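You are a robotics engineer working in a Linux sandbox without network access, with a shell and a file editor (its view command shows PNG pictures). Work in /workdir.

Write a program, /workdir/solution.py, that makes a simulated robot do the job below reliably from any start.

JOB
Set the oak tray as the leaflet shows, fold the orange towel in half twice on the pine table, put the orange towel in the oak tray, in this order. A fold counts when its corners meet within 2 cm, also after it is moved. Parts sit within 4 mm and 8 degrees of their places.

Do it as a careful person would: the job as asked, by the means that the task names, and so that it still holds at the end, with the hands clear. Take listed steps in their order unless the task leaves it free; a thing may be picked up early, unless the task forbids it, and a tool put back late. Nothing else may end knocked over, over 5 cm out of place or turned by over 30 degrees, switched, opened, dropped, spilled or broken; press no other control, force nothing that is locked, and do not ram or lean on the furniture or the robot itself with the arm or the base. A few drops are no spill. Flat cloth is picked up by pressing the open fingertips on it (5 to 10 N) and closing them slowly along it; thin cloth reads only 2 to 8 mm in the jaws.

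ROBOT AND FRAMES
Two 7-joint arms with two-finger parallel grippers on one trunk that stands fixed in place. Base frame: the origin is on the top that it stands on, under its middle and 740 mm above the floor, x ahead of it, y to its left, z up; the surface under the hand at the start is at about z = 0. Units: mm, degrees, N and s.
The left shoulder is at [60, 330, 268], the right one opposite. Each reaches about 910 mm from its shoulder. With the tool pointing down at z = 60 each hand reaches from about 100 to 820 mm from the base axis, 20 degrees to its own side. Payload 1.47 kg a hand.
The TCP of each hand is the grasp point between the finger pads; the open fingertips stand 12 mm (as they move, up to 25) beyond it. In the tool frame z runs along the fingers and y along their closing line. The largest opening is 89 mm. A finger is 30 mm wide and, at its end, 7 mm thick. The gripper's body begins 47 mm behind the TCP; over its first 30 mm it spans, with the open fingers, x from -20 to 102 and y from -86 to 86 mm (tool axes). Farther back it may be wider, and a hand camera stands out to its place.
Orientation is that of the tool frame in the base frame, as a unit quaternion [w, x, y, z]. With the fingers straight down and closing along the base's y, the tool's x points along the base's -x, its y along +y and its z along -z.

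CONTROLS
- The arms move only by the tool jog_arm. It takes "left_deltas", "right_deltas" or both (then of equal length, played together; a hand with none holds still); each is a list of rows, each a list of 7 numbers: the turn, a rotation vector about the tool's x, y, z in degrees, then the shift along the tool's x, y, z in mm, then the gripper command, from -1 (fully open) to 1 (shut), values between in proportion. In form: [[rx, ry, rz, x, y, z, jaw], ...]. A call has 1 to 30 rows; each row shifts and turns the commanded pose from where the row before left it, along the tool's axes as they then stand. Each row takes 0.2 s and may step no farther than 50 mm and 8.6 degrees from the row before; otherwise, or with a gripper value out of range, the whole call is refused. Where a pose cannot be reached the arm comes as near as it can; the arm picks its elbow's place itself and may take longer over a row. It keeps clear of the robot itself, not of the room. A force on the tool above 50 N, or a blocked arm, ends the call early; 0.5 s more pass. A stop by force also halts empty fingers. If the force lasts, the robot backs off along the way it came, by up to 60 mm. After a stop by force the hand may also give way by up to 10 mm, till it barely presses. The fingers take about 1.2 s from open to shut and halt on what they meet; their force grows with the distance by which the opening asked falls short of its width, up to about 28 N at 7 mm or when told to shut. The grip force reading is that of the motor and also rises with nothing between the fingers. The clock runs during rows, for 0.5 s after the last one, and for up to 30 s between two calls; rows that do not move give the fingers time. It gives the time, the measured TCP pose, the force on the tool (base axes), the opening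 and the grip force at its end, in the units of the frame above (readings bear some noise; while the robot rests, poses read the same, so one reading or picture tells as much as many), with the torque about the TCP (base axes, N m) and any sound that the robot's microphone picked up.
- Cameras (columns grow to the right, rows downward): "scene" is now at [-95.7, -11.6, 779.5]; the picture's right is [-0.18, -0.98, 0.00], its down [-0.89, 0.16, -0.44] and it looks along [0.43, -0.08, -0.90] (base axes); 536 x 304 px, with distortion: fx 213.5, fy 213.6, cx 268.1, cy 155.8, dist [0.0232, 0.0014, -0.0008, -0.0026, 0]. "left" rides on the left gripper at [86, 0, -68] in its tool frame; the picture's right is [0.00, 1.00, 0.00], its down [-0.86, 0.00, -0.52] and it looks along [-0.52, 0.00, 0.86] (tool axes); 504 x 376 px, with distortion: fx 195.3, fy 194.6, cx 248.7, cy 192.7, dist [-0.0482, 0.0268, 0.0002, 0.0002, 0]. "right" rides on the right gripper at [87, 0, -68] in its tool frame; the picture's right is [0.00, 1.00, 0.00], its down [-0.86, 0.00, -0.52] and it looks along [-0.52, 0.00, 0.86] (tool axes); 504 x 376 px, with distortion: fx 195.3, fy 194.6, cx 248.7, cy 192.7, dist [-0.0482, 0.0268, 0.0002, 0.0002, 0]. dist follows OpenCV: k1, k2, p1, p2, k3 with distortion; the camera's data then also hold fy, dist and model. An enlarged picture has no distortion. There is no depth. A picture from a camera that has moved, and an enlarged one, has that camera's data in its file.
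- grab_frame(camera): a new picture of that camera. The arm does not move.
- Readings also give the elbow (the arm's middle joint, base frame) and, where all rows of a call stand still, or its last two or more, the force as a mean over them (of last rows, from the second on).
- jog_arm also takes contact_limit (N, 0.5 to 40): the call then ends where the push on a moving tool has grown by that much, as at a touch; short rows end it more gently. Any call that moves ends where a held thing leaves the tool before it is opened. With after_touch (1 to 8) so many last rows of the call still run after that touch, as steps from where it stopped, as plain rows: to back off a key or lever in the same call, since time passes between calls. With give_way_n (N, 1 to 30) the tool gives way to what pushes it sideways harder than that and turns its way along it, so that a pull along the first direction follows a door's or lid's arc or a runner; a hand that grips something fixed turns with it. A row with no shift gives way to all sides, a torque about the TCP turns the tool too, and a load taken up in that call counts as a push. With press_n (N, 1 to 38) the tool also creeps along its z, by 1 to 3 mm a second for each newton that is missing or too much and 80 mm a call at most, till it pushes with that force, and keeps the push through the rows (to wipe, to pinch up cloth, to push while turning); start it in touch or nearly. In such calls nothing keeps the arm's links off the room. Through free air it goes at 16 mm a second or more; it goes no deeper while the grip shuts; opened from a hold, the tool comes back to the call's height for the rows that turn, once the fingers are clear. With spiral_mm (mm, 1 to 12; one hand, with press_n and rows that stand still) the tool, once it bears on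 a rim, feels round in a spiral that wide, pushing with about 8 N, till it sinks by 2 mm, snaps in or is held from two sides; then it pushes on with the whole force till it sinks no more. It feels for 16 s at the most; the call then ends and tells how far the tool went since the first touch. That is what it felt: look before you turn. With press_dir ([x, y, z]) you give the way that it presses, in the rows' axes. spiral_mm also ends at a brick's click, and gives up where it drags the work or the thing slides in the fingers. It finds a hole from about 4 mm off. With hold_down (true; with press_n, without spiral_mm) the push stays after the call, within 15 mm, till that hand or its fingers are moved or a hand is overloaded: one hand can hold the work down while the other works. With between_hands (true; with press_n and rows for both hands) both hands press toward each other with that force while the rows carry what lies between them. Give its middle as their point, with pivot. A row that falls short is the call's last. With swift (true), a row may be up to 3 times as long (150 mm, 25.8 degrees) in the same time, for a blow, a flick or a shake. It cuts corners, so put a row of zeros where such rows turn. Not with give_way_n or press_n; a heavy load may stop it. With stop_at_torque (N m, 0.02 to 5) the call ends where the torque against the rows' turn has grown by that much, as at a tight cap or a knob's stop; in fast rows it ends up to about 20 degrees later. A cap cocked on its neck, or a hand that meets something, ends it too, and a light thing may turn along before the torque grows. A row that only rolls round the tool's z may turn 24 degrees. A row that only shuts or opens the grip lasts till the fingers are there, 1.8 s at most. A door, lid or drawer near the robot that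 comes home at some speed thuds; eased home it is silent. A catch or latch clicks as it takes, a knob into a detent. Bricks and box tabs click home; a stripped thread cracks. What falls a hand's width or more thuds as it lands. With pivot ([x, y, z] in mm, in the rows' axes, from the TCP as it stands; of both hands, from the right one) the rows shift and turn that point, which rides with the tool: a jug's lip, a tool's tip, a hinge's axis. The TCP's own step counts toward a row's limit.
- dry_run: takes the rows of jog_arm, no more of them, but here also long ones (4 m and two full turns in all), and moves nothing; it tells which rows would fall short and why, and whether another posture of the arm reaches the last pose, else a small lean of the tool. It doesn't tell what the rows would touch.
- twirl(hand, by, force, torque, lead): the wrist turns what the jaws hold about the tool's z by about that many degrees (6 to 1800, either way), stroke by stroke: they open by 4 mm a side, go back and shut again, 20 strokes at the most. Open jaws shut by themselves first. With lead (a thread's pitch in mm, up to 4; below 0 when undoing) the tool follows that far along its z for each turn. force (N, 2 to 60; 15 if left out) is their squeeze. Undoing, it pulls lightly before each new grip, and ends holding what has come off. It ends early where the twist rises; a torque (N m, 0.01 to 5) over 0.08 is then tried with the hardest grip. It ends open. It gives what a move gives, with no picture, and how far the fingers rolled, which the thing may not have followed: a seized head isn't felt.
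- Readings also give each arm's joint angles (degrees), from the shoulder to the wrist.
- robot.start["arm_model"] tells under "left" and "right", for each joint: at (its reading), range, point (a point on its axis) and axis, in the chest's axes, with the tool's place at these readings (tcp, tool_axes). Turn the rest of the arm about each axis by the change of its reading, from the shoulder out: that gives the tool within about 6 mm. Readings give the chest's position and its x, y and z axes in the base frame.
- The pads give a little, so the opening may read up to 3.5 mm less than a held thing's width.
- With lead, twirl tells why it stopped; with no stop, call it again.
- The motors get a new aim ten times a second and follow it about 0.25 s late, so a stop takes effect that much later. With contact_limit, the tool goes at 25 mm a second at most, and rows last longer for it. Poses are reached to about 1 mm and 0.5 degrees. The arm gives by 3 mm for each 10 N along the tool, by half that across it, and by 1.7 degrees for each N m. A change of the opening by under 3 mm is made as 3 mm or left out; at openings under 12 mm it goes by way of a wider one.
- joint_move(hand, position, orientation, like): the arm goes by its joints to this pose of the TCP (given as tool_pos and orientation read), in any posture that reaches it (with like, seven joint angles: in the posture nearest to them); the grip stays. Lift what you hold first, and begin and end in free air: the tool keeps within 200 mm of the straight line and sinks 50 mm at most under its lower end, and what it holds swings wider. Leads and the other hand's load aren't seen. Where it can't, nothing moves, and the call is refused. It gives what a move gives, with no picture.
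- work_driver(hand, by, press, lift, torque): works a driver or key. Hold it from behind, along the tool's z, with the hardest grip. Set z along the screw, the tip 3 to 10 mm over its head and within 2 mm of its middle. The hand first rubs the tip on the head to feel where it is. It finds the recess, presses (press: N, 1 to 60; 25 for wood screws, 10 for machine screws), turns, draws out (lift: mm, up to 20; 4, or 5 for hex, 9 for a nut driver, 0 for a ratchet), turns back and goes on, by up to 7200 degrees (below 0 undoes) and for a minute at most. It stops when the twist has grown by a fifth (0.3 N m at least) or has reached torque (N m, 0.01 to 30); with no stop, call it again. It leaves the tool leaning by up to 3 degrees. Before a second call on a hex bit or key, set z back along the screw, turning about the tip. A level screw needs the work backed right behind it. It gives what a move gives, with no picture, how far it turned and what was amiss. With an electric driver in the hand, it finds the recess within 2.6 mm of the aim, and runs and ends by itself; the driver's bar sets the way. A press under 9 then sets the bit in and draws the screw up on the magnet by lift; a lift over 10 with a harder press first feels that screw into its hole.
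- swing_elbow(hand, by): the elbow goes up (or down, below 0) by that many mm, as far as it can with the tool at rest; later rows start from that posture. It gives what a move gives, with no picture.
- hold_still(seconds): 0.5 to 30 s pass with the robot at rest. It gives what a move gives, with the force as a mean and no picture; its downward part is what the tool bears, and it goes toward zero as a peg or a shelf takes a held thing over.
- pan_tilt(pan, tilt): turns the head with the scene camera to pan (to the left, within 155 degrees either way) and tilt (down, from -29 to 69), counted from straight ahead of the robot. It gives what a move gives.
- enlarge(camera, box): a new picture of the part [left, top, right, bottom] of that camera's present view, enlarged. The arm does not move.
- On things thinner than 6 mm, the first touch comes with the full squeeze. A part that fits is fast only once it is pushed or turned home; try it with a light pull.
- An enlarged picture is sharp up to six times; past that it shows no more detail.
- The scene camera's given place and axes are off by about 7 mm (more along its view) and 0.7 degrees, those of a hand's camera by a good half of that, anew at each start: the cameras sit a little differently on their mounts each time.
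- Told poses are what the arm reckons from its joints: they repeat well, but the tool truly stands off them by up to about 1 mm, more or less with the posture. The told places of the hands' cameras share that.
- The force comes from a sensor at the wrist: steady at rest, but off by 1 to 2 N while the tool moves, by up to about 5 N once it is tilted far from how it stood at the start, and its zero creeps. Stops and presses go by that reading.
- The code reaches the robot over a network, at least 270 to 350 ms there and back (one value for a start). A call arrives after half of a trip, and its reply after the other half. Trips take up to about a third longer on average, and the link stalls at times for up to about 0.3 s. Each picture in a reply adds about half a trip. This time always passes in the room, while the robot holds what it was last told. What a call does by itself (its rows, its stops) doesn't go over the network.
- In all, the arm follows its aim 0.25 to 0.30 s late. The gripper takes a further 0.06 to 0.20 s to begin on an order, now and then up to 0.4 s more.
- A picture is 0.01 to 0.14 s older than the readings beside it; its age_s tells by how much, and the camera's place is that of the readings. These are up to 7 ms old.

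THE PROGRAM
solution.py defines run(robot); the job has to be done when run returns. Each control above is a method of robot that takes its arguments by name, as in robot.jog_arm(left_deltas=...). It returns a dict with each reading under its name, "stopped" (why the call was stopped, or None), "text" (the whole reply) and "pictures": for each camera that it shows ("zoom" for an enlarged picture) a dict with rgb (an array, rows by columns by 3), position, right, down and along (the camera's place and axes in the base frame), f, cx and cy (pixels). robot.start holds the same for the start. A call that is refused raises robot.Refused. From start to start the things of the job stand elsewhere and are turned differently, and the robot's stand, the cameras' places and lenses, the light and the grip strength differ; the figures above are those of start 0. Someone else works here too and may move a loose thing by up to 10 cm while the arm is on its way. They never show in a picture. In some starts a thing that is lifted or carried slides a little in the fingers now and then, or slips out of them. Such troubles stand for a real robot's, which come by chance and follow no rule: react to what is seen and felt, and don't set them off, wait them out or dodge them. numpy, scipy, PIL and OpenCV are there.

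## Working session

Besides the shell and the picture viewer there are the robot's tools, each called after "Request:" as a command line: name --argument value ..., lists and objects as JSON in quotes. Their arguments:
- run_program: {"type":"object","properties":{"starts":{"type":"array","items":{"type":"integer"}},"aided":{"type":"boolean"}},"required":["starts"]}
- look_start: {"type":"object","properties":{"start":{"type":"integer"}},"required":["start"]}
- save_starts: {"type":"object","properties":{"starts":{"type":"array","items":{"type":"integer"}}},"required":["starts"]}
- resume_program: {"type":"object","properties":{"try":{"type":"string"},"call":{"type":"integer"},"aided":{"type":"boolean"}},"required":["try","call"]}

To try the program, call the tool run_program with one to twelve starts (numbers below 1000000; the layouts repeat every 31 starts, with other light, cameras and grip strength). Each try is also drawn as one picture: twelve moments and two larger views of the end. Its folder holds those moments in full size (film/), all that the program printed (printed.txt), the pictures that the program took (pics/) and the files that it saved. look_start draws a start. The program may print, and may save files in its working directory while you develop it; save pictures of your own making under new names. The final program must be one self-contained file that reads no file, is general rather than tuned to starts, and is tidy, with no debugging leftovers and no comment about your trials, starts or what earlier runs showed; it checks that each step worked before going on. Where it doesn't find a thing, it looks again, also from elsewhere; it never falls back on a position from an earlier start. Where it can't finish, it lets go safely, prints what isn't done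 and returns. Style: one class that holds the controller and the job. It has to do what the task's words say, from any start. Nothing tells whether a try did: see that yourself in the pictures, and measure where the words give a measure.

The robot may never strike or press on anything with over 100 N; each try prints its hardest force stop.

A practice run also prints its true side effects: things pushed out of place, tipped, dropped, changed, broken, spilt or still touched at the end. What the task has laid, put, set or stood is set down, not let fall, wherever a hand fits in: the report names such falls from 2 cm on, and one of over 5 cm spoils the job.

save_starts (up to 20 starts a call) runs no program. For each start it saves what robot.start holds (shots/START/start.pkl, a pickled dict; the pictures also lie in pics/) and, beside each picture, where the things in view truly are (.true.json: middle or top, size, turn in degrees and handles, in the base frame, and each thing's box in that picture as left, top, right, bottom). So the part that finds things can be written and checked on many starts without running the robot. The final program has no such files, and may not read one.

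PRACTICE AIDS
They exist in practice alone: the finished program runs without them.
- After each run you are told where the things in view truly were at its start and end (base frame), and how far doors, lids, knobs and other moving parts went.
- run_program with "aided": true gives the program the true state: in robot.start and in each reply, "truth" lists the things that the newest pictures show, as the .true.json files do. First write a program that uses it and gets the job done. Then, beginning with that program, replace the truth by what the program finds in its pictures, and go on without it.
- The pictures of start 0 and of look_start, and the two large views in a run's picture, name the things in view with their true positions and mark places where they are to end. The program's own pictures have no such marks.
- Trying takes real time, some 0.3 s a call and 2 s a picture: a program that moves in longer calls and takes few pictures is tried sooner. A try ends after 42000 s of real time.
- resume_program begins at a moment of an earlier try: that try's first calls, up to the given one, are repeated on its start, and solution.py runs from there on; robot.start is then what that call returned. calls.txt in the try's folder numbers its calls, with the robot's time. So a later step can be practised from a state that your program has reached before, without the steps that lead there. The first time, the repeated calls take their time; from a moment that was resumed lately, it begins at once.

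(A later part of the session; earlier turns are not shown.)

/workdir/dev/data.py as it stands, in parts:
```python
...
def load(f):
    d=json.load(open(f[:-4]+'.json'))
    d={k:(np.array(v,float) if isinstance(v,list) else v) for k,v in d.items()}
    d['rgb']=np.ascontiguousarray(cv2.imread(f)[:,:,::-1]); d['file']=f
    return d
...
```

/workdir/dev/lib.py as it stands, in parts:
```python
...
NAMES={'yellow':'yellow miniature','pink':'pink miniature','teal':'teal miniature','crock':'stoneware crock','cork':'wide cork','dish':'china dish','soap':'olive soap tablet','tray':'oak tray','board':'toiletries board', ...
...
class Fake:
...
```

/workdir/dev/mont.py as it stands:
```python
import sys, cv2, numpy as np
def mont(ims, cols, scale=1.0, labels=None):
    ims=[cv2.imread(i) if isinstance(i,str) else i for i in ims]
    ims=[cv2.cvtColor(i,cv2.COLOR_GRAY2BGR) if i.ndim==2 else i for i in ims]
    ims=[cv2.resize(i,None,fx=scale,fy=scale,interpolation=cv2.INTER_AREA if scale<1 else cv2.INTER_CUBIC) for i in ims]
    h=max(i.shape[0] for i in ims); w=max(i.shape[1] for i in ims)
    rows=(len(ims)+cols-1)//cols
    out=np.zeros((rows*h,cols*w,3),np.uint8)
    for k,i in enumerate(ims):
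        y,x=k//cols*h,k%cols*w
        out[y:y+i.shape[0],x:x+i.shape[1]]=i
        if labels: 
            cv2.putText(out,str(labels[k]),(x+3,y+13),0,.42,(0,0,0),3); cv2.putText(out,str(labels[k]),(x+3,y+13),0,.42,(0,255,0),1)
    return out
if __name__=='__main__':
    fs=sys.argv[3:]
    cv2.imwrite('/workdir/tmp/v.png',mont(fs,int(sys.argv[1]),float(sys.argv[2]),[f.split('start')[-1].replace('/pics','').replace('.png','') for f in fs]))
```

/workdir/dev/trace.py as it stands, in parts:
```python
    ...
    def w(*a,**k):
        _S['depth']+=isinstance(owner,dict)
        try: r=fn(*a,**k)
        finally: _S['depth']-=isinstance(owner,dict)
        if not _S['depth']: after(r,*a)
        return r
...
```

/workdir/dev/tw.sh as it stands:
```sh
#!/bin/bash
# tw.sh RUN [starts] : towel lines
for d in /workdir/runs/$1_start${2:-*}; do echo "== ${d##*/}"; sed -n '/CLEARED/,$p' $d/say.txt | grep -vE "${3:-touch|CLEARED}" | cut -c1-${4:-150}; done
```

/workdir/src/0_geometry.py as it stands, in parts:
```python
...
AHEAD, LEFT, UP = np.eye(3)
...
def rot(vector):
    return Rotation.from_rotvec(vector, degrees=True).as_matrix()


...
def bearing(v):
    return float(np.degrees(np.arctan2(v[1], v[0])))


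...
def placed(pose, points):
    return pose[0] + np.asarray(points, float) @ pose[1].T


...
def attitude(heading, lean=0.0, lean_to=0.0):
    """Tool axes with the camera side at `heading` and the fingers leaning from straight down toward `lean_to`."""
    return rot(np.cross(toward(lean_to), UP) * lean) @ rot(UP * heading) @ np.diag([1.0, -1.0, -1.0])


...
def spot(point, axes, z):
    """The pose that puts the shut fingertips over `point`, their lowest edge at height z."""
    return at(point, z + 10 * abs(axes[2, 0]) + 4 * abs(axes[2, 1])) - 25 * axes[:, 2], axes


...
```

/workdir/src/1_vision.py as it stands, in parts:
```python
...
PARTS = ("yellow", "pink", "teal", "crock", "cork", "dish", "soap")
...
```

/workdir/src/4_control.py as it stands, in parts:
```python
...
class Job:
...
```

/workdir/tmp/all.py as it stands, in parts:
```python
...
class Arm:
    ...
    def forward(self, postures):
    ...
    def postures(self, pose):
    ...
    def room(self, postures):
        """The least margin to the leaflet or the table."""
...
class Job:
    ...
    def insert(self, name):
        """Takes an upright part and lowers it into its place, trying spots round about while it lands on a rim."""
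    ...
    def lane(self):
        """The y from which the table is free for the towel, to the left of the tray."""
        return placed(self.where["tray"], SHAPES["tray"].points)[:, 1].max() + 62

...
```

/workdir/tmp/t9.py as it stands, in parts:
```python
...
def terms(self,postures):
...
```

```bash
cd /workdir; cat dev/e5.py; ls runs | tail -20; ls runs/040_start15 runs/040_start15/*/ | head -120
```

```text
class Job(Base):
    def corners(s, tag=''): return np.array(s.T(tag)['own_corners'])
    def pinch(s, h, i, a=None, then=[]):
        k = s.corners()
        if a is None: a = bearing(unit(k[i - 1] - k[i]) + unit(k[(i + 1) % 4] - k[i]))
        for d, w in ((4, 46), (0, 40), (6, 50), (20, 60)):
            p, R = spot(s.corners()[i] + d * toward(a), attitude(a), -1)
            s.opening[h] = w
            s.ready(h, [(p + 90 * UP, R), (p, R), (p + 90 * UP, R)] + then)
            s.move(h, p, R, step=30)
            s.grip({h: 0})
            if s.last[h + '_width'] > 1: return (p + 90 * UP, R)
        raise SystemExit
    def over(s, h, y, heading, top, end, lean):
        to = np.clip(bearing(np.array([750, y]) - SHOULDER[h]), -20, 20)
        return [spot([x, y, z], attitude(heading, l, t)) for x, z, l, t in ((620, top, 35, to), (750, top - 30, 48, to), (755, 50, 48, to), (680, 20, 45, to), (end, 8, lean, 0))]
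    def leave(s, hands, w=45):
        s.grip({h: w for h in hands})
        s.follow({h: [(s.pose(h)[0] + [-12, -SIDE[h] * 6, 18], s.pose(h)[1]), (s.pose(h)[0] + [40, 0, 130], s.pose(h)[1])] for h in hands})
    def unfold(s):
        y0 = s.y0
        Rr = attitude(70, 30, 25); Rl = attitude(-70, 20, -10); Rh = attitude(-130, 35, -20); side = attitude(80, 75, 80)
        diag = {h: [spot([x, y, z], R) for x, z in ((500, 270), (430, 235), (670, 25))] for h, y, R in (('left', y0 + 465, Rl), ('right', y0, Rr))}
        s.follow({'left': [([480, 300, 330], attitude(-110))], 'right': [([480, -260, 330], attitude(110))]})
        t = s.T(); k = np.array(t['own_corners']); high = np.array([535, y0 + 110, 610])
        up = s.pinch('left', 1, bearing(np.array(t['centre']) - k[1]), then=[(high, Rh)] + diag['left'])
        s.follow({'left': [(up[0] + 120 * UP, up[1]), (high, Rh)]}, step=40)
        c = np.array([520, y0 + 20, 160])
        s.ready('right', [(c - 130 * side[:, 2], side), (c, side)] + diag['right'])
        k = s.corners('hang')
        turn = np.clip(wrap(-100 - bearing(k[3] - k[1])), -55, 70)
        s.move('left', high, attitude(-130 + turn, 35, -20)); s.call('hold_still', seconds=1); k = s.corners(); s.frame('right')
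        g = k[3] + 4 * UP - 14 * side[:, 2]
        s.follow({'right': [(g - 70 * side[:, 2], side), (g, side)]}, step=25); s.grip({'right': 0})
        if s.last['right_width'] < 1: raise SystemExit
        s.follow({h: diag[h][:1] for h in SIDE}, step=35)
        s.follow({h: diag[h][1:] for h in SIDE}, step=25); s.T('diag laid')
        s.move('left', s.pose('left')[0] - 15 * UP); s.grip({'left': 50})
        s.follow({'left': [spot([680, y0 + 490, 40], Rl), spot([660, y0 + 490, 120], Rl), ([560, y0 + 300, 250], attitude(0))]}); s.frame('left')
        up = s.pinch('left', 2, then=s.over('left', y0 + 390, -45, 320, 450, 15))
        right = s.over('right', y0, 45, 320, 450, 15)
        s.follow({'left': [up, s.over('left', y0 + 350, -45, 320, 450, 15)[0]], 'right': [spot([660, y0, 100], Rr), right[0]]}, step=35)
        s.ready('right', right)
        p, R = s.over('left', y0 + 420, -45, 320, 450, 15)[0]
        s.move('left', p, R, contact_limit=1.5); s.T('edge')
        y1 = (s.pose('left')[0] + 25 * R[:, 2])[1] - 7
        s.follow({'left': s.over('left', y1, -45, 320, 450, 15), 'right': right}, step=25)
        s.leave(SIDE); s.T('flat'); s.view()
    def view(s): s.zoom('scene', [580, s.y0 + 190, 0], 240, s.frame('scene'))
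    def fold1(s):
        k = s.corners(); y0 = s.y0
        M = {'right': at((k[0] + k[3]) / 2, 0), 'left': at((k[1] + k[2]) / 2, 0)}; v = unit(M['left'] - M['right']); span = np.linalg.norm(M['left'] - M['right']) - 24
        way = {h: s.over(h, y0 + 15 + (h == 'left') * (span + 4), 90 * SIDE[h], 190, 470, 20) for h in SIDE}
        for h in SIDE:
            R = attitude(bearing(SIDE[h] * v)); q = M[h] + 12 * SIDE[h] * v
            s.opening[h] = 60
            s.ready(h, [spot(q, R, 90), spot(q, R, 0), spot(q, R, 90)] + way[h])
            s.move(h, *spot(q, R, -1), step=30)
        s.grip({'left': 0, 'right': 0})
        s.follow({h: [(s.pose(h)[0] + 90 * UP, s.pose(h)[1])] + way[h] for h in SIDE}, step=25)
        s.leave(SIDE, 40); s.T('fold1'); s.view()
    def fold2(s):
        k = s.corners(); y0 = s.y0
        s.move('right', [500, y0 - 270, 220], attitude(60, 20, 25))
        h = 'left'; A, B = at((k[1] + k[2]) / 2, 0), at((k[0] + k[3]) / 2, 0)
        u = unit(B - A); v = np.cross(UP, u); R = attitude(bearing(v)); q = (A + B) / 2 - 55 * v
        way = s.over(h, y0 + 90, -90, 250, 490, 30)
        s.opening[h] = 65
        s.ready(h, [spot(q, R, 90), spot(q, R, 3), spot(q, R, 220)] + way)
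        s.move(h, *spot(q, R, -3), step=30)
        s.grip({h: 0})
        s.follow({h: [spot(q, R, 220)] + way}, step=25)
        s.leave([h], 40); s.T('fold2'); s.move(h, [520, y0 + 450, 250]); s.view()
    def carry(s):
        k = s.corners(); tray = s.tray
        h = 'right'; R = attitude(90); q = np.array([k[:, 0].mean() - 178, s.y0 + 90, 0])
        c = at(tray['centre'], 0) - 38 * toward(tray['yaw']); way = toward(tray['yaw'] + 90)
        if way @ [-1, -1, 0] < 0: way = -way
        on = lambda d, z, lean: spot(c + d * way + 14 * np.cross(UP, way), attitude(bearing(way) - 90, lean, bearing(-way)), z)
        if way[0] < -.7: far = c[0] - 775; path = [spot(q + [80, 0, 0], R, 130), spot(q + [120, 0, 0], attitude(90, 25, 20), 310), on(-50, 310, 35), on(far, 250, 45), on(far, 60, 45), on(-120, 48, 40)]
        else: path = [spot(q, R, 25), on(-200, 45, 20), on(-120, 48, 30)]
        path += [on(40, 30, 30), on(98, 14, 30)]
        s.opening[h] = 60
        s.ready(h, [spot(q, R, 90), spot(q, R, 0)] + path)
        s.move(h, *spot(q, R, 5), step=30); s.frame(h)
        s.grip({h: 0}); s.T('regrasp')
        s.follow({h: path}, step=25)
        s.grip({h: 36}); s.follow({h: [on(105, 70, 30), on(30, 180, 0)]}); s.T('end'); s.frame(h)

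def run(robot):
    s = Job(robot)
    s.frame('scene'); s.tray = s.truth('oak tray'); s.y0 = s.tray['centre'][1] + 205
    for step in VAR: getattr(s, step)()
038_start11
038_start12
038_start19
038_start23
038_start3
038_start5
038_start6
038_start9
039_start12
039_start13
039_start19
039_start25
039_start6
039_start7
040_start15
040_start16
040_start18
040_start2
040_start27
040_start4
runs/040_start15:
c026.jpg
c038.jpg
c067.jpg
c085.jpg
calls.txt
film
film.png
log.jsonl
o026_search_board.jpg
o026_search_cork.jpg
o026_search_crock.jpg
o026_search_dish.jpg
o026_search_leaflet.jpg
o026_search_pink.jpg
o026_search_soap.jpg
o026_search_teal.jpg
o026_search_tray.jpg
o026_search_yellow.jpg
o032_search_tray.jpg
pics
printed.txt
say.txt
solution.py
states.pkl
t050.jpg
t056.jpg

runs/040_start15/film/:
00_0s.png
01_19s.png
02_34s.png
03_78s.png
04_91s.png
05_108s.png
06_117s.png
07_130s.png
08_146s.png
09_179s.png
10_199s.png
11_213s.png

runs/040_start15/pics/:
000_left.json
000_left.png
000_right.json
000_right.png
000_scene.json
000_scene.png
001_left.json
001_left.png
002_right.json
002_right.png
009_left.json
009_left.png
010_right.json
010_right.png
013_left.json
013_left.png
014_right.json
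014_right.png
016_left.json
016_left.png
017_right.json
017_right.png
020_left.json
020_left.png
021_right.json
021_right.png
023_left.json
023_left.png
024_right.json
024_right.png
027_left.json
027_left.png
028_right.json
028_right.png
030_left.json
030_left.png
031_right.json
031_right.png
034_zoom.json
034_zoom.png
035_right.json
035_right.png
038_zoom.json
038_zoom.png
039_right.json
039_right.png
044_left.json
044_left.png
047_left.json
047_left.png
060_right.json
060_right.png
062_right.json
062_right.png
067_right.json
067_right.png
069_right.json
069_right.png
080_left.json
080_left.png
083_left.json
083_left.png
102_left.json
102_left.png
105_left.json
105_left.png
```

```bash
cd /workdir; dev/tw.sh 040 '*' 'touch|CLEARED' 190
```

```text
== 040_start15
#38 outline 236 [251,145] [509,155] 128 tips [[66,0,[25.6,32]],[73,1,[-8.1,-4.5]],[98,2,[47,-26.8]],[108,1,[-22.2,-51]]]
#38 TOWEL  [[510,250,4],[406,155,15],[593,123,3],[499,231,84]] .23 top 92 d [141,190,164,82,151,138]
#42 grip [l,4.3,22.4]
#50 tail [516,42,160] .21 err [2.5,-4.8,5.2]
#56 tail [519,46,156] .37 err [2.8,3.0,-1.9]
#58 grip [r,3.2,23.1]
#58 TOWEL caught 442 [[515,114,257],[545,123,605],[575,113,394],[519,45,164]] .14 top 615 d [349,213,246,115,149,448]
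#67 outline 528 [545,185] [638,173] 91 tips [[34,3,[104,23.3]],[76,1,[-.34,5.6]],[83,0,[-2.2,2.6]],[98,2,[-3.0,-.27]]]
#67 TOWEL  [[544,124,5],[717,446,4],[570,328,6],[684,-3,41]] .44 top 74 d [365,188,351,192,205,451]
#67 TIGHT left -1.9 ([578,324,115] y-26 t180)
#73 grip [l,4.3,22.6]
#75 TIGHT right 5.7 ([607,-6.4,357] y50 t145)
#85 outline 1022 [394,280] [572,178] 87 tips [[47,3,[-25.9,7.3]],[87,2,[-3.1,3.5]],[97,1,[-3.6,.85]],[98,0,[-6.3,-.82]]]
#85 TOWEL  [[681,-28,3],[712,370,4],[444,382,15],[411,-1,3]] .98 top 15 d [399,268,384,271,473,477]
#85 TIGHT left -16.2 ([579,360,115] y-93 t180)
#85 SETBACK the left arm has no room for that
#85 CRASH ^^^^^^^^^^^^^^^^^^^^^^^^^^^^^^^^^^^^^
  File "solution.py", line 1169, in pinch
    self.ready(hand, [raised(pose, 90), pose, raised(pose, 90), *then[hand]])
    ~~~~~~~~~~^^^^^^^^^^^^^^^^^^^^^^^^^^^^^^^^^^^^^^^^^^^^^^^^^^^^^^^^^^^^^^^
  File "solution.py", line 1346, in _r
    _ready(self,hand,path,sway,**k)
    ~~~~~~^^^^^^^^^^^^^^^^^^^^^^^^^
  File "solution.py", line 711, in ready
    raise Setback(f"the {hand} arm has no room for that")
<run_path>.Setback: the left arm has no room for that

== 040_start16
#66 outline 316 [256,177] [574,161] 167 tips [[54,1,[-1.9,-4.5]],[92,3,[28.1,41]],[94,1,[-40,-37]],[98,2,[56,-24.1]]]
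#66 TOWEL  [[523,225,3],[465,90,15],[652,141,3],[525,237,65]] .30 top 92 d [147,194,170,63,153,166]
#70 grip [l,2.9,23.4]
#79 tail [493,-13.5,155] .02 err [20.6,-30,21.3]
#85 tail [506,-14.4,136] .51 err [3.6,6.6,-3.6]
#87 grip [r,2.9,13.3]
#87 TOWEL caught 463 [[510,55,237],[544,57,598],[548,53,381],[506,-7,145]] .15 top 612 d [362,217,247,111,148,459]
#96 outline 533 [539,177] [636,121] 92 tips [[12,3,[92,37]],[73,0,[-2.6,3.0]],[87,1,[71,51]],[107,2,[27.5,-57]]]
#96 TOWEL  [[546,66,5],[704,401,3],[587,275,8],[690,-54,37]] .45 top 69 d [370,172,345,190,213,456]
#96 SETBACK the towel's next corner does not show
#96 CRASH Traceback (most recent call last):
  File "solution.py", line 1356, in run
    try: main(robot)
         ~~~~^^^^^^^
  File "solution.py", line 1400, in run
    j.take_long_edge(j.take_diagonal(o)-5)
    ~~~~~~~~~~~~~~~~^^^^^^^^^^^^^^^^^^^^^^
  File "solution.py", line 1249, in take_long_edge
    raise Setback("the towel's next corner does not show")
<run_path>.Setback: the towel's next corner does not show

== 040_start18
#67 outline 338 [245,183] [640,313] 168 tips [[53,1,[-2.4,-5.8]],[89,1,[-41,-36]],[101,0,[64,13.4]],[108,3,[-.33,.71]]]
#67 TOWEL  [[589,371,3],[532,237,15],[717,290,3],[672,392,4]] .32 top 60 d [146,192,111,85,151,209]
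#71 grip [l,2.9,27.7]
#80 tail [490,129,134] .41 err [18.6,-6.6,1.3]
#86 tail [495,110,142] 2.3 err [4.3,3.0,-.05]
#88 grip [r,2.3,28.3]
#88 TOWEL caught 459 [[512,200,240],[542,181,599],[570,131,389],[496,114,148]] .13 top 615 d [360,217,252,126,174,458]
#97 outline 503 [437,185] [631,298] 91 tips [[25,0,[-3.9,-.06]],[47,3,[6.4,42]],[84,1,[-3.5,-1.9]],[125,2,[79,-21.4]]]
#97 TOWEL  [[539,184,5],[711,522,5],[634,377,3],[688,67,38]] .51 top 70 d [379,164,316,192,215,456]
#97 SETBACK the towel's next corner does not show
#97 CRASH Traceback (most recent call last):
  File "solution.py", line 1356, in run
    try: main(robot)
         ~~~~^^^^^^^
  File "solution.py", line 1400, in run
    j.take_long_edge(j.take_diagonal(o)-5)
    ~~~~~~~~~~~~~~~~^^^^^^^^^^^^^^^^^^^^^^
  File "solution.py", line 1249, in take_long_edge
    raise Setback("the towel's next corner does not show")
<run_path>.Setback: the towel's next corner does not show

== 040_start2
#66 outline 318 [246,177] [654,131] 139 tips [[66,1,[-6.6,-4.2]],[84,3,[13.1,-16.9]],[91,3,[-7.4,-41]],[99,2,[53,-26.8]]]
#66 TOWEL  [[635,215,3],[526,124,15],[714,82,3],[720,192,3]] .31 top 62 d [142,193,110,88,154,205]
#70 grip [l,4.0,27.9]
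#72 TIGHT right .23 ([503,-81,189] y80 t105)
#78 tail [589,62,171] 4.1 err [.75,-3.5,10.0]
#84 tail [494,3.2,207] .03 err [16.2,-106,73]
#86 grip [r,4.8,27.9]
#86 TOWEL caught 400 [[515,120,226],[551,89,607],[519,110,363],[483,105,133]] .12 top 610 d [383,246,232,99,137,479]
#95 outline 587 [438,184] [660,144] 105 tips [[31,1,[-64,-21.4]],[54,3,[31,91]],[70,1,[-2.8,-2.6]],[95,3,[-19.1,51]]]
#95 TOWEL  [[648,20,3],[683,380,6],[521,321,4],[626,-54,21]] .56 top 50 d [361,172,389,79,326,437]
#100 grip [l,4.5,25.3]
#102 TIGHT right -2.3 ([607,-21.9,357] y50 t145)
#106 TEXT jog_arm [the right upper arm leant on something, up to 28 N]
#108 SETBACK the right arm would run out of room
#108 CRASH robot)
         ~~~~^^^^^^^
  File "solution.py", line 1400, in run
    j.take_long_edge(j.take_diagonal(o)-5)
    ~~~~~~~~~~~~~~~~^^^^^^^^^^^^^^^^^^^^^^
  File "solution.py", line 1261, in take_long_edge
    self.leave(SIDE, 45)
    ~~~~~~~~~~^^^^^^^^^^
  File "solution.py", line 1192, in leave
    self.follow(paths)
    ~~~~~~~~~~~^^^^^^^
  File "solution.py", line 727, in follow
    raise Setback(f"the {hand} arm would run out of room")
<run_path>.Setback: the right arm would run out of room

== 040_start27
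#68 outline 272 [243,158] [587,247] 124 tips [[57,1,[-2.4,-3.1]],[73,0,[32,24.7]],[100,1,[-31,-41]],[110,2,[55,-29.8]]]
#68 TOWEL  [[600,342,3],[466,281,12],[632,194,3],[581,331,55]] .27 top 85 d [147,187,155,56,151,132]
#72 grip [l,8.9,21.8]
#80 tail [510,140,123] .94 err [30,24.1,-23.3]
#86 tail [512,86,164] .03 err [1.4,-2.9,3.3]
#89 grip [r,3.5,28.3]
#89 TOWEL caught 435 [[519,137,249],[541,167,592],[550,151,391],[513,91,166]] .14 top 619 d [345,201,235,95,146,433]
#98 outline 522 [481,201] [623,255] 92 tips [[42,3,[43,28.8]],[64,1,[5.8,9.0]],[76,0,[-2.4,4.6]],[124,2,[88,-14.2]]]
#98 TOWEL  [[523,164,5],[709,492,4],[644,357,3],[686,45,33]] .49 top 54 d [377,149,316,203,227,448]
#98 SETBACK the towel's next corner does not show
#98 CRASH Traceback (most recent call last):
  File "solution.py", line 1356, in run
    try: main(robot)
         ~~~~^^^^^^^
  File "solution.py", line 1400, in run
    j.take_long_edge(j.take_diagonal(o)-5)
    ~~~~~~~~~~~~~~~~^^^^^^^^^^^^^^^^^^^^^^
  File "solution.py", line 1249, in take_long_edge
    raise Setback("the towel's next corner does not show")
<run_path>.Setback: the towel's next corner does not show

== 040_start4
#67 outline 307 [246,167] [611,270] 155 tips [[66,3,[23.1,-21.9]],[67,1,[-4.9,-4.3]],[97,2,[43,19.8]],[104,2,[49,-29.4]]]
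#67 TOWEL  [[573,349,3],[493,234,15],[687,241,3],[671,328,9]] .30 top 67 d [140,194,88,100,157,201]
#71 grip [l,4.0,28.0]
#79 tail [590,81,189] 9.2 err [-4.9,3.7,27.2]
#79 SETBACK the towel does not hang by a corner
#79 CRASH  1356, in run
    try: main(robot)
         ~~~~^^^^^^^
  File "solution.py", line 1400, in run
    j.take_long_edge(j.take_diagonal(o)-5)
                     ~~~~~~~~~~~~~~~^^^
  File "solution.py", line 1324, in w
    try: r=fn(*a,**k)
           ~~^^^^^^^^
  File "solution.py", line 1215, in take_diagonal
    tail = self.see_tail(tail)
  File "solution.py", line 1202, in see_tail
    raise Setback("the towel does not hang by a corner")
<run_path>.Setback: the towel does not hang by a corner
```

View /workdir/runs/040_start15/film.png

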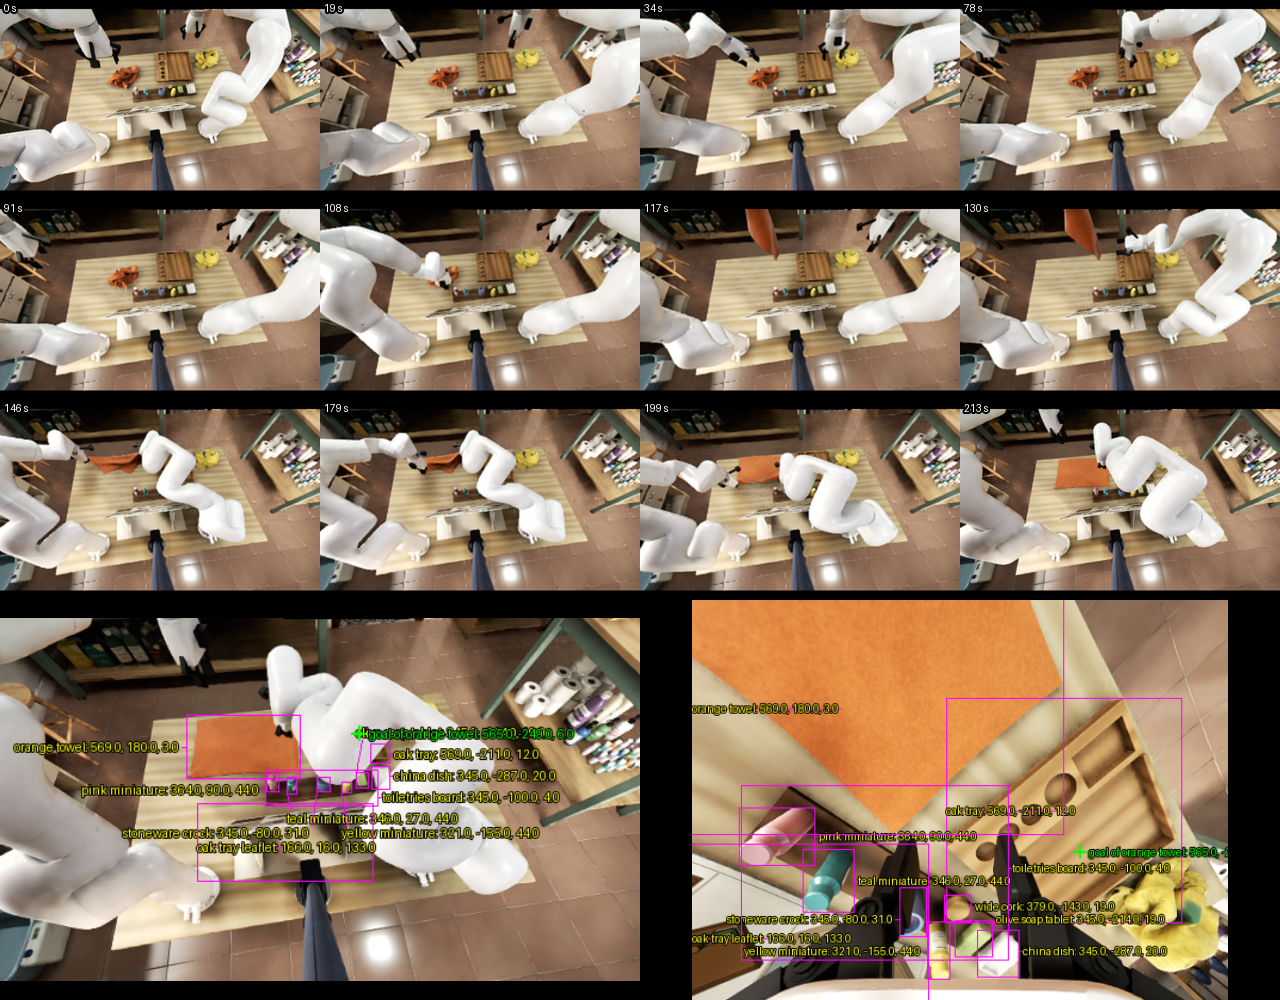

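```bash
cd /workdir; python3 - <<'P'
import sys; sys.path.insert(0,'dev')
from mont import *
import glob
fs=[]
for s,n in ((15,67),(16,96),(18,97),(27,98)):
    im=cv2.imread(f'runs/040_start{s}/c{n:03d}.jpg'); fs.append(im[:260,:600])
cv2.imwrite('tmp/v.png',mont(fs,2,1.0,[15,16,18,27]))
P
cat tmp/t9.py; sed -n 1,75p src/1_vision.py
```

```text
import sys; sys.path.insert(0,'dev')
from lib import *
def terms(self,postures):
    tcp, tool, points, axes = self.forward(postures)
    stops = np.minimum(postures - self.range[:, 0], self.range[:, 1] - postures).min(1)
    along, inward = SIDE[self.hand] * axes[:, 2], SIDE[self.hand] * axes[:, 1]
    sheet = (self.leaflet - points[0, 0]).T
    a, b, c = along @ sheet, inward @ sheet, np.cross(along, inward) @ sheet
    upper_arm = np.sqrt((a - a.clip(0, 290)) ** 2 + (b - b.clip(0, 85)) ** 2 + c ** 2).min(1) - 62
    links = np.stack([points[:, 3], points[:, [3, 5]].mean(1), points[:, 5], points[:, 6] - 97 * tool[:, :, 2]], 1)
    forearm = norm(links[:, :, None] - self.leaflet).min((1, 2)) - 75
    wrist = norm((tcp - 130 * tool[:, :, 2])[:, None] - self.leaflet).min(1) - 50
    return np.array([stops, upper_arm, forearm, wrist, links[..., 2].min(1) - 140])[:,0].round()
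def show(j,h,path,k=2):
    q=j.joints(h); a=j.arms[h]
    for i,p in enumerate(tracks({h:j.here(h)},{h:path},45,8)[h]):
        q,m=a.reach(q,p,3)
        if i%k==0: print(p[0].round(),q[0].round(),m.round(1),terms(a,q))
if __name__=='__main__':
    j=job_at(Run('038_start6'),46); p,a=j.pose('right'); show(j,'right',[(p-45*a[:,2],a),(at(p-45*a[:,2],160),a)],1)
    j=job_at(Run('038_start3'),227); m=j.focus('soap'); out=bearing(m-SHOULDER['right'])/2
    show(j,'right',[(at(m,150)+15*toward(h),attitude(h)) for h in (out-75,)],1)


# ---------------------------------------------------------------- the things of the job

class Shape:
    """A rigid thing: convex pieces, its colour as a streak in chroma, the ways it can lie, and rims of hollows."""

    def __init__(self, pieces, colour, stances, rims=(), round_=False, hollow=True):
        self.pieces, self.points = pieces, np.concatenate(pieces)
        self.colour, self.rims, self.round = colour, rims, round_
        self.stances, self.hollow = stances, hollow

    def rest_height(self, axes):
        return -(self.points @ axes[2]).min()

    def distance(self, pose, points):
        """How far points are from the thing's bounding cylinder or box; below zero inside."""
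        low, high = self.points.min(0), self.points.max(0)
        local = within(pose, points) - (low + high) / 2
        beyond = abs(local) - (high - low) / 2
        if self.round:
            beyond = np.stack([norm(local[..., :2]) - high[0], beyond[..., 2]], -1)
        return norm(np.maximum(beyond, 0)) + np.minimum(beyond.max(-1), 0)

    def outline(self, pose, eye, count):
        """Points on the visible edges, their outward normals across the line of sight, and which are rims."""
        look = unit(pose[0] - eye)
        across = np.linalg.svd(look[None])[2][1:]

        def flat(points):
            return np.float32((points - eye) @ across.T / ((points - eye) @ look)[:, None])

        pieces = [placed(pose, piece) for piece in self.pieces]
        hulls = [piece[cv2.convexHull(flat(piece), returnPoints=False)[:, 0]] for piece in pieces]
        loops = hulls + [placed(pose, rim) for rim in self.rims if look @ pose[1][:, 2] < -0.2]
        lengths = [norm(np.roll(loop, 1, 0) - loop).sum() for loop in loops]
        found = []
        for i, loop in enumerate(loops):
            points, tangents = along_loop(loop, max(8, round(count * lengths[i] / sum(lengths))))
            normals = unit(np.cross(tangents, points - eye))
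            normals *= np.sign((normals * (points - points.mean(0))).sum())
            for point, normal, q in zip(points, normals, flat(points).tolist()):
                if i >= len(hulls) or all(cv2.pointPolygonTest(flat(h), q, False) < 0 for h in hulls if h is not loop):
                    found.append((point, normal, i >= len(hulls)))
        return [np.array(column) for column in zip(*found)]


def stack(*rings):
    return np.concatenate([ring(*r) for r in rings])


def box(*spans):
    return np.array(list(itertools.product(*spans)), float)


def turned(step, span=360, tipped=(0, 0, 0)):
    return [rot(UP * yaw) @ rot(tipped) for yaw in range(0, span, step)]


def bottle(colour):
    body, cap = stack((-36, 13), (-34, 14.5), (16.5, 14.5), (22, 9.5)), stack((23, 11.2), (34.5, 11.2), (36, 9.5))
    return Shape([body, cap], colour, turned(360) + turned(20, tipped=90 * LEFT), round_=True)


WELLS = {"yellow": (92, 107, 15.7), "pink": (92, 68, 15.7), "teal": (92, 29, 15.7), "crock": (92, -20, 24),
         "dish": (92, -92.5, 28, 39, 0.1)}
TRAY_FLOOR, WELL_TOP, TRAY_RIM, BAY_MIDDLE = 6, 18, 24, (-37, 0, 0)
WHITE = [(-0.01, -0.02), (0.05, 0.08), 0.05]
SHAPES = {
    "yellow": bottle([(0.03, 0.5), (0.2, 1.0), 0.06]),
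    "pink": bottle([(0.12, -0.02), (0.42, 0.06), 0.07]),
    "teal": bottle([(-0.3, 0.02), (-0.7, 0.05), 0.09]),
    "crock": Shape([stack((-23, 21), (-13, 22.5), (12, 22.5), (23, 20))], [(-0.15, -0.18), (0.25, -0.4), 0.09],
                   turned(360) + turned(30, tipped=90 * LEFT), [ring(22, 15.5)], round_=True),
    "cork": Shape([stack((-2.5, 19), (8, 19), (10.5, 17)), stack((-10.5, 14), (-2.5, 15))],
```

View /workdir/tmp/v.png

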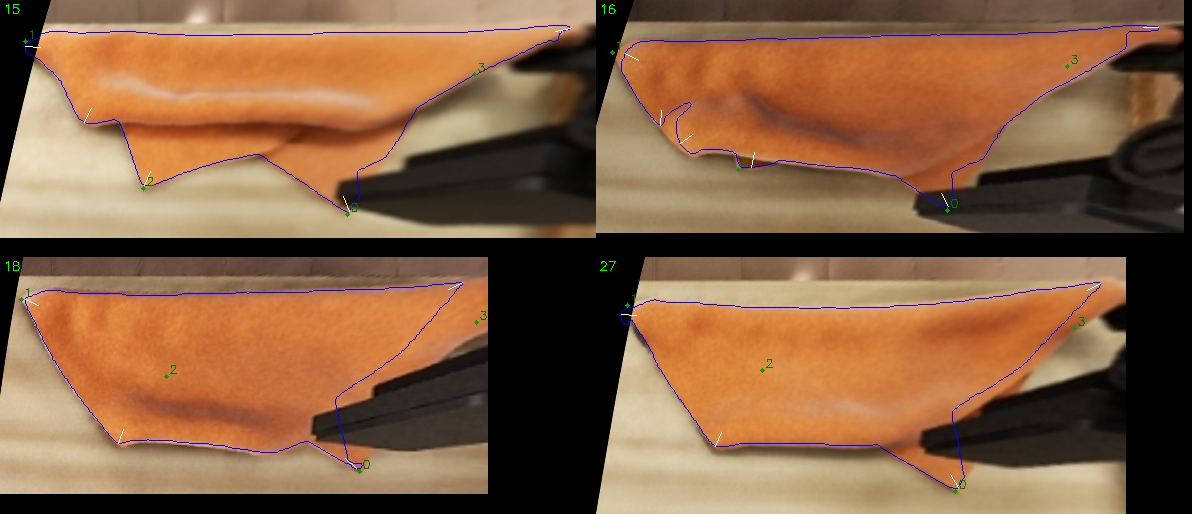

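```bash
cd /workdir; cat dev/data.py; cat > tmp/lay.py <<'P'
import sys; sys.path.insert(0,'/workdir/dev')
from lib import *
def layout(s):
    T={}
    for f in glob.glob(f'/workdir/shots/{s}/**/*.true.json',recursive=True):
        d=json.load(open(f)); d=d if isinstance(d,list) else d.get('things',d)
        for t in d:
            if 'top' not in t: T[t['name']]=t
    return T
def job(s):
    T=layout(s); F=Fake(); F.start=pickle.load(open(f'/workdir/shots/{s}/start.pkl','rb')); j=Job(F)
    for n,full in NAMES.items():
        t=T.get(full)
        if t: j.where[n]=(np.array(t['centre'])*[1,1,n in PARTS],rot(UP*(t['yaw']-90*(n in('board','leaflet')))))
    sheet = [(94 - z * 145 / 265, y, z) for z, count in ((265, 22), (200, 8), (130, 8), (60, 8)) for y in np.linspace(-210, 210, count)]
    for a in j.arms.values(): a.leaflet=placed(j.where['leaflet'],sheet)
    j.T=T; return j
if __name__=='__main__':
    for s in range(31):
        j=job(s); w=j.where
        print(s,'lane',int(j.lane()),*[(n[:3],*w[n][0][:2].astype(int).tolist(),int(bearing(w[n][1][:,0]))) for n in ('leaflet','board','tray')],'towel',np.int32(j.T['orange towel']['centre'][:2]),'yel',np.int32([t['centre'][:2] for k,t in j.T.items() if 'yellow' in k and 'mini' not in k]).tolist())
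    print(list(j.T))
P
python3 tmp/lay.py
```

```text
import sys, glob, json, os
sys.path.insert(0,'/workdir/dev')
import numpy as np, cv2
from mont import mont
def load(f):
    d=json.load(open(f[:-4]+'.json'))
    d={k:(np.array(v,float) if isinstance(v,list) else v) for k,v in d.items()}
    d['rgb']=np.ascontiguousarray(cv2.imread(f)[:,:,::-1]); d['file']=f
    return d
def pics(run,cam='*'): return [load(f) for f in sorted(glob.glob(f'{run}/pics/*_{cam}.png'))]
def log(run): return [json.loads(l) for l in open(run+'/log.jsonl')]
def start_truth(n):
    T={}
    for c in ('scene','left','right'):
        for t in json.load(open(f'/workdir/shots/{n%31}/pics/000_{c}.true.json'))['things']:
            T[t['name']+('T' if 'top' in t else '')]=t
    return T
0 lane -46 ('lea', 171, -23, 2) ('boa', 345, -150, 0) ('tra', 565, -260, 83) towel [506 153] yel [[606, -542]]
1 lane 3 ('lea', 175, -18, -1) ('boa', 345, -100, 0) ('tra', 559, -214, -173) towel [513 199] yel [[606, -492]]
2 lane -16 ('lea', 172, -58, 1) ('boa', 345, -150, 0) ('tra', 577, -214, 89) towel [642 143] yel []
3 lane -43 ('lea', 172, -55, 0) ('boa', 332, -151, 0) ('tra', 600, -250, 178) towel [543 156] yel [[606, -541]]
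4 lane 18 ('lea', 165, 21, 1) ('boa', 345, -50, 0) ('tra', 577, -181, 89) towel [598 281] yel [[606, -441]]
5 lane 55 ('lea', 163, -8, -1) ('boa', 345, -50, 0) ('tra', 569, -144, 89) towel [573 240] yel []
6 lane 39 ('lea', 180, 36, -1) ('boa', 345, -50, 0) ('tra', 581, -158, 89) towel [595 190] yel []
7 lane 12 ('lea', 184, -50, -1) ('boa', 345, -50, 0) ('tra', 557, -189, 88) towel [577 176] yel []
8 lane 59 ('lea', 173, 7, 2) ('boa', 345, -50, 0) ('tra', 574, -160, 80) towel [581 261] yel [[606, -442]]
9 lane -28 ('lea', 175, -29, 1) ('boa', 345, -150, 0) ('tra', 572, -242, 175) towel [613  88] yel []
10 lane -9 ('lea', 171, -7, 0) ('boa', 345, -100, 0) ('tra', 554, -209, 89) towel [535 227] yel []
11 lane 12 ('lea', 175, -21, 0) ('boa', 345, -100, 0) ('tra', 563, -187, 91) towel [585 240] yel []
12 lane 50 ('lea', 168, 2, 0) ('boa', 345, -50, 0) ('tra', 573, -149, 89) towel [633 265] yel []
13 lane -12 ('lea', 174, 40, -1) ('boa', 345, -100, 0) ('tra', 568, -219, 94) towel [573 224] yel []
14 lane 39 ('lea', 170, 20, 0) ('boa', 339, -45, -2) ('tra', 565, -174, 97) towel [618 252] yel [[606, -442]]
15 lane 0 ('lea', 166, 16, 0) ('boa', 345, -100, 0) ('tra', 569, -211, 84) towel [506 173] yel [[606, -491]]
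16 lane -55 ('lea', 165, -34, -1) ('boa', 345, -150, 0) ('tra', 582, -255, 91) towel [552 164] yel []Traceback (most recent call last):
  File "/workdir/tmp/lay.py", line 21, in <module>
    print(s,'lane',int(j.lane()),*[(n[:3],*w[n][0][:2].astype(int).tolist(),int(bearing(w[n][1][:,0]))) for n in ('leaflet','board','tray')],'towel',np.int32(j.T['orange towel']['centre'][:2]),'yel',np.int32([t['centre'][:2] for k,t in j.T.items() if 'yellow' in k and 'mini' not in k]).tolist())
                                           ~^^^
KeyError: 'board'
```

```bash
cd /workdir; sed -i "s/for n in ('leaflet','board','tray')\]/for n in ('leaflet','board','tray') if n in w]/; s/for s in range(31):/for s in range(17,31):/; s/,'yel',np.int32.*tolist())/)/" tmp/lay.py; python3 tmp/lay.py; cat > tmp/r1.py <<'P'
from lay import *
from t9 import terms
for s in (2,5,8):
    j=job(s); a=j.arms['right']; y=j.lane(); print('start',s,int(y),a.range.T if s==2 else '')
    for name,p in (('end',spot([450,y],attitude(45,15,0),10)),('far',spot([755,y],attitude(45,48,20),50)),('dia',spot([410,y],attitude(70,30,25),260))):
        Q=a.postures(p); r=a.room(Q); st=np.minimum(Q-a.range[:,0],a.range[:,1]-Q).min(1); print(name)
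        for q,x,z in zip(Q,r,st):
            if z>0 and x>-5: print('  ',q.round().astype(int),terms(a,q[None]).astype(int),a.forward(q[None])[2][0,3].astype(int))
P
cd tmp; PYTHONPATH=/workdir/dev python3 r1.py
```

```text
17 lane 79 ('lea', 163, 31, -1) ('tra', 571, -120, 91) towel [521 260]
18 lane 70 ('lea', 166, -14, -1) ('boa', 340, -47, 2) ('tra', 556, -136, 94) towel [623 314]
19 lane 65 ('lea', 178, 40, -3) ('boa', 345, -50, 0) ('tra', 577, -134, 91) towel [612 189]
20 lane 21 ('lea', 174, 16, 0) ('boa', 339, -52, 1) ('tra', 570, -185, 86) towel [570 265]
21 lane 40 ('lea', 179, -20, -1) ('boa', 348, -55, 2) ('tra', 560, -164, 87) towel [577 153]
22 lane 41 ('lea', 175, 23, 3) ('boa', 345, -50, 0) ('tra', 562, -158, -91) towel [621 236]
23 lane -46 ('lea', 177, -3, -1) ('boa', 345, -150, 0) ('tra', 565, -260, -83) towel [560 182]
24 lane 40 ('lea', 167, 13, 0) ('boa', 345, -50, 0) ('tra', 575, -161, 88) towel [619 246]
25 lane 13 ('lea', 168, 41, 1) ('boa', 345, -50, 0) ('tra', 573, -186, 91) towel [579 283]
26 lane -73 ('lea', 175, -27, 1) ('boa', 345, -150, 0) ('tra', 572, -280, 94) towel [610 153]
27 lane 47 ('lea', 171, 21, 3) ('boa', 345, -50, 0) ('tra', 592, -159, -94) towel [573 268]
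28 lane 17 ('lea', 172, 38, -4) ('boa', 341, -46, 0) ('tra', 573, -180, 89) towel [649 296]
29 lane 40 ('lea', 170, 20, 0) ('boa', 345, -50, 0) ('tra', 552, -166, -2) towel [655 301]
30 lane 4 ('lea', 169, 53, -2) ('boa', 345, -100, 0) ('tra', 576, -195, 89) towel [592 258]
['oak tray', 'teal miniature', 'pink miniature', 'yellow miniature', 'stoneware crock', 'wide cork', 'china dish', 'olive soap tablet', 'orange towel', 'yellow t-shirt', 'oak tray leaflet', 'toiletries board']Traceback (most recent call last):
  File "/workdir/tmp/r1.py", line 1, in <module>
    from lay import *
  File "/workdir/tmp/lay.py", line 2, in <module>
    from lib import *
  File "/workdir/dev/lib.py", line 3, in <module>
    from data import *
  File "/workdir/dev/data.py", line 3, in <module>
    import numpy as np, cv2
ModuleNotFoundError: No module named 'cv2'
```

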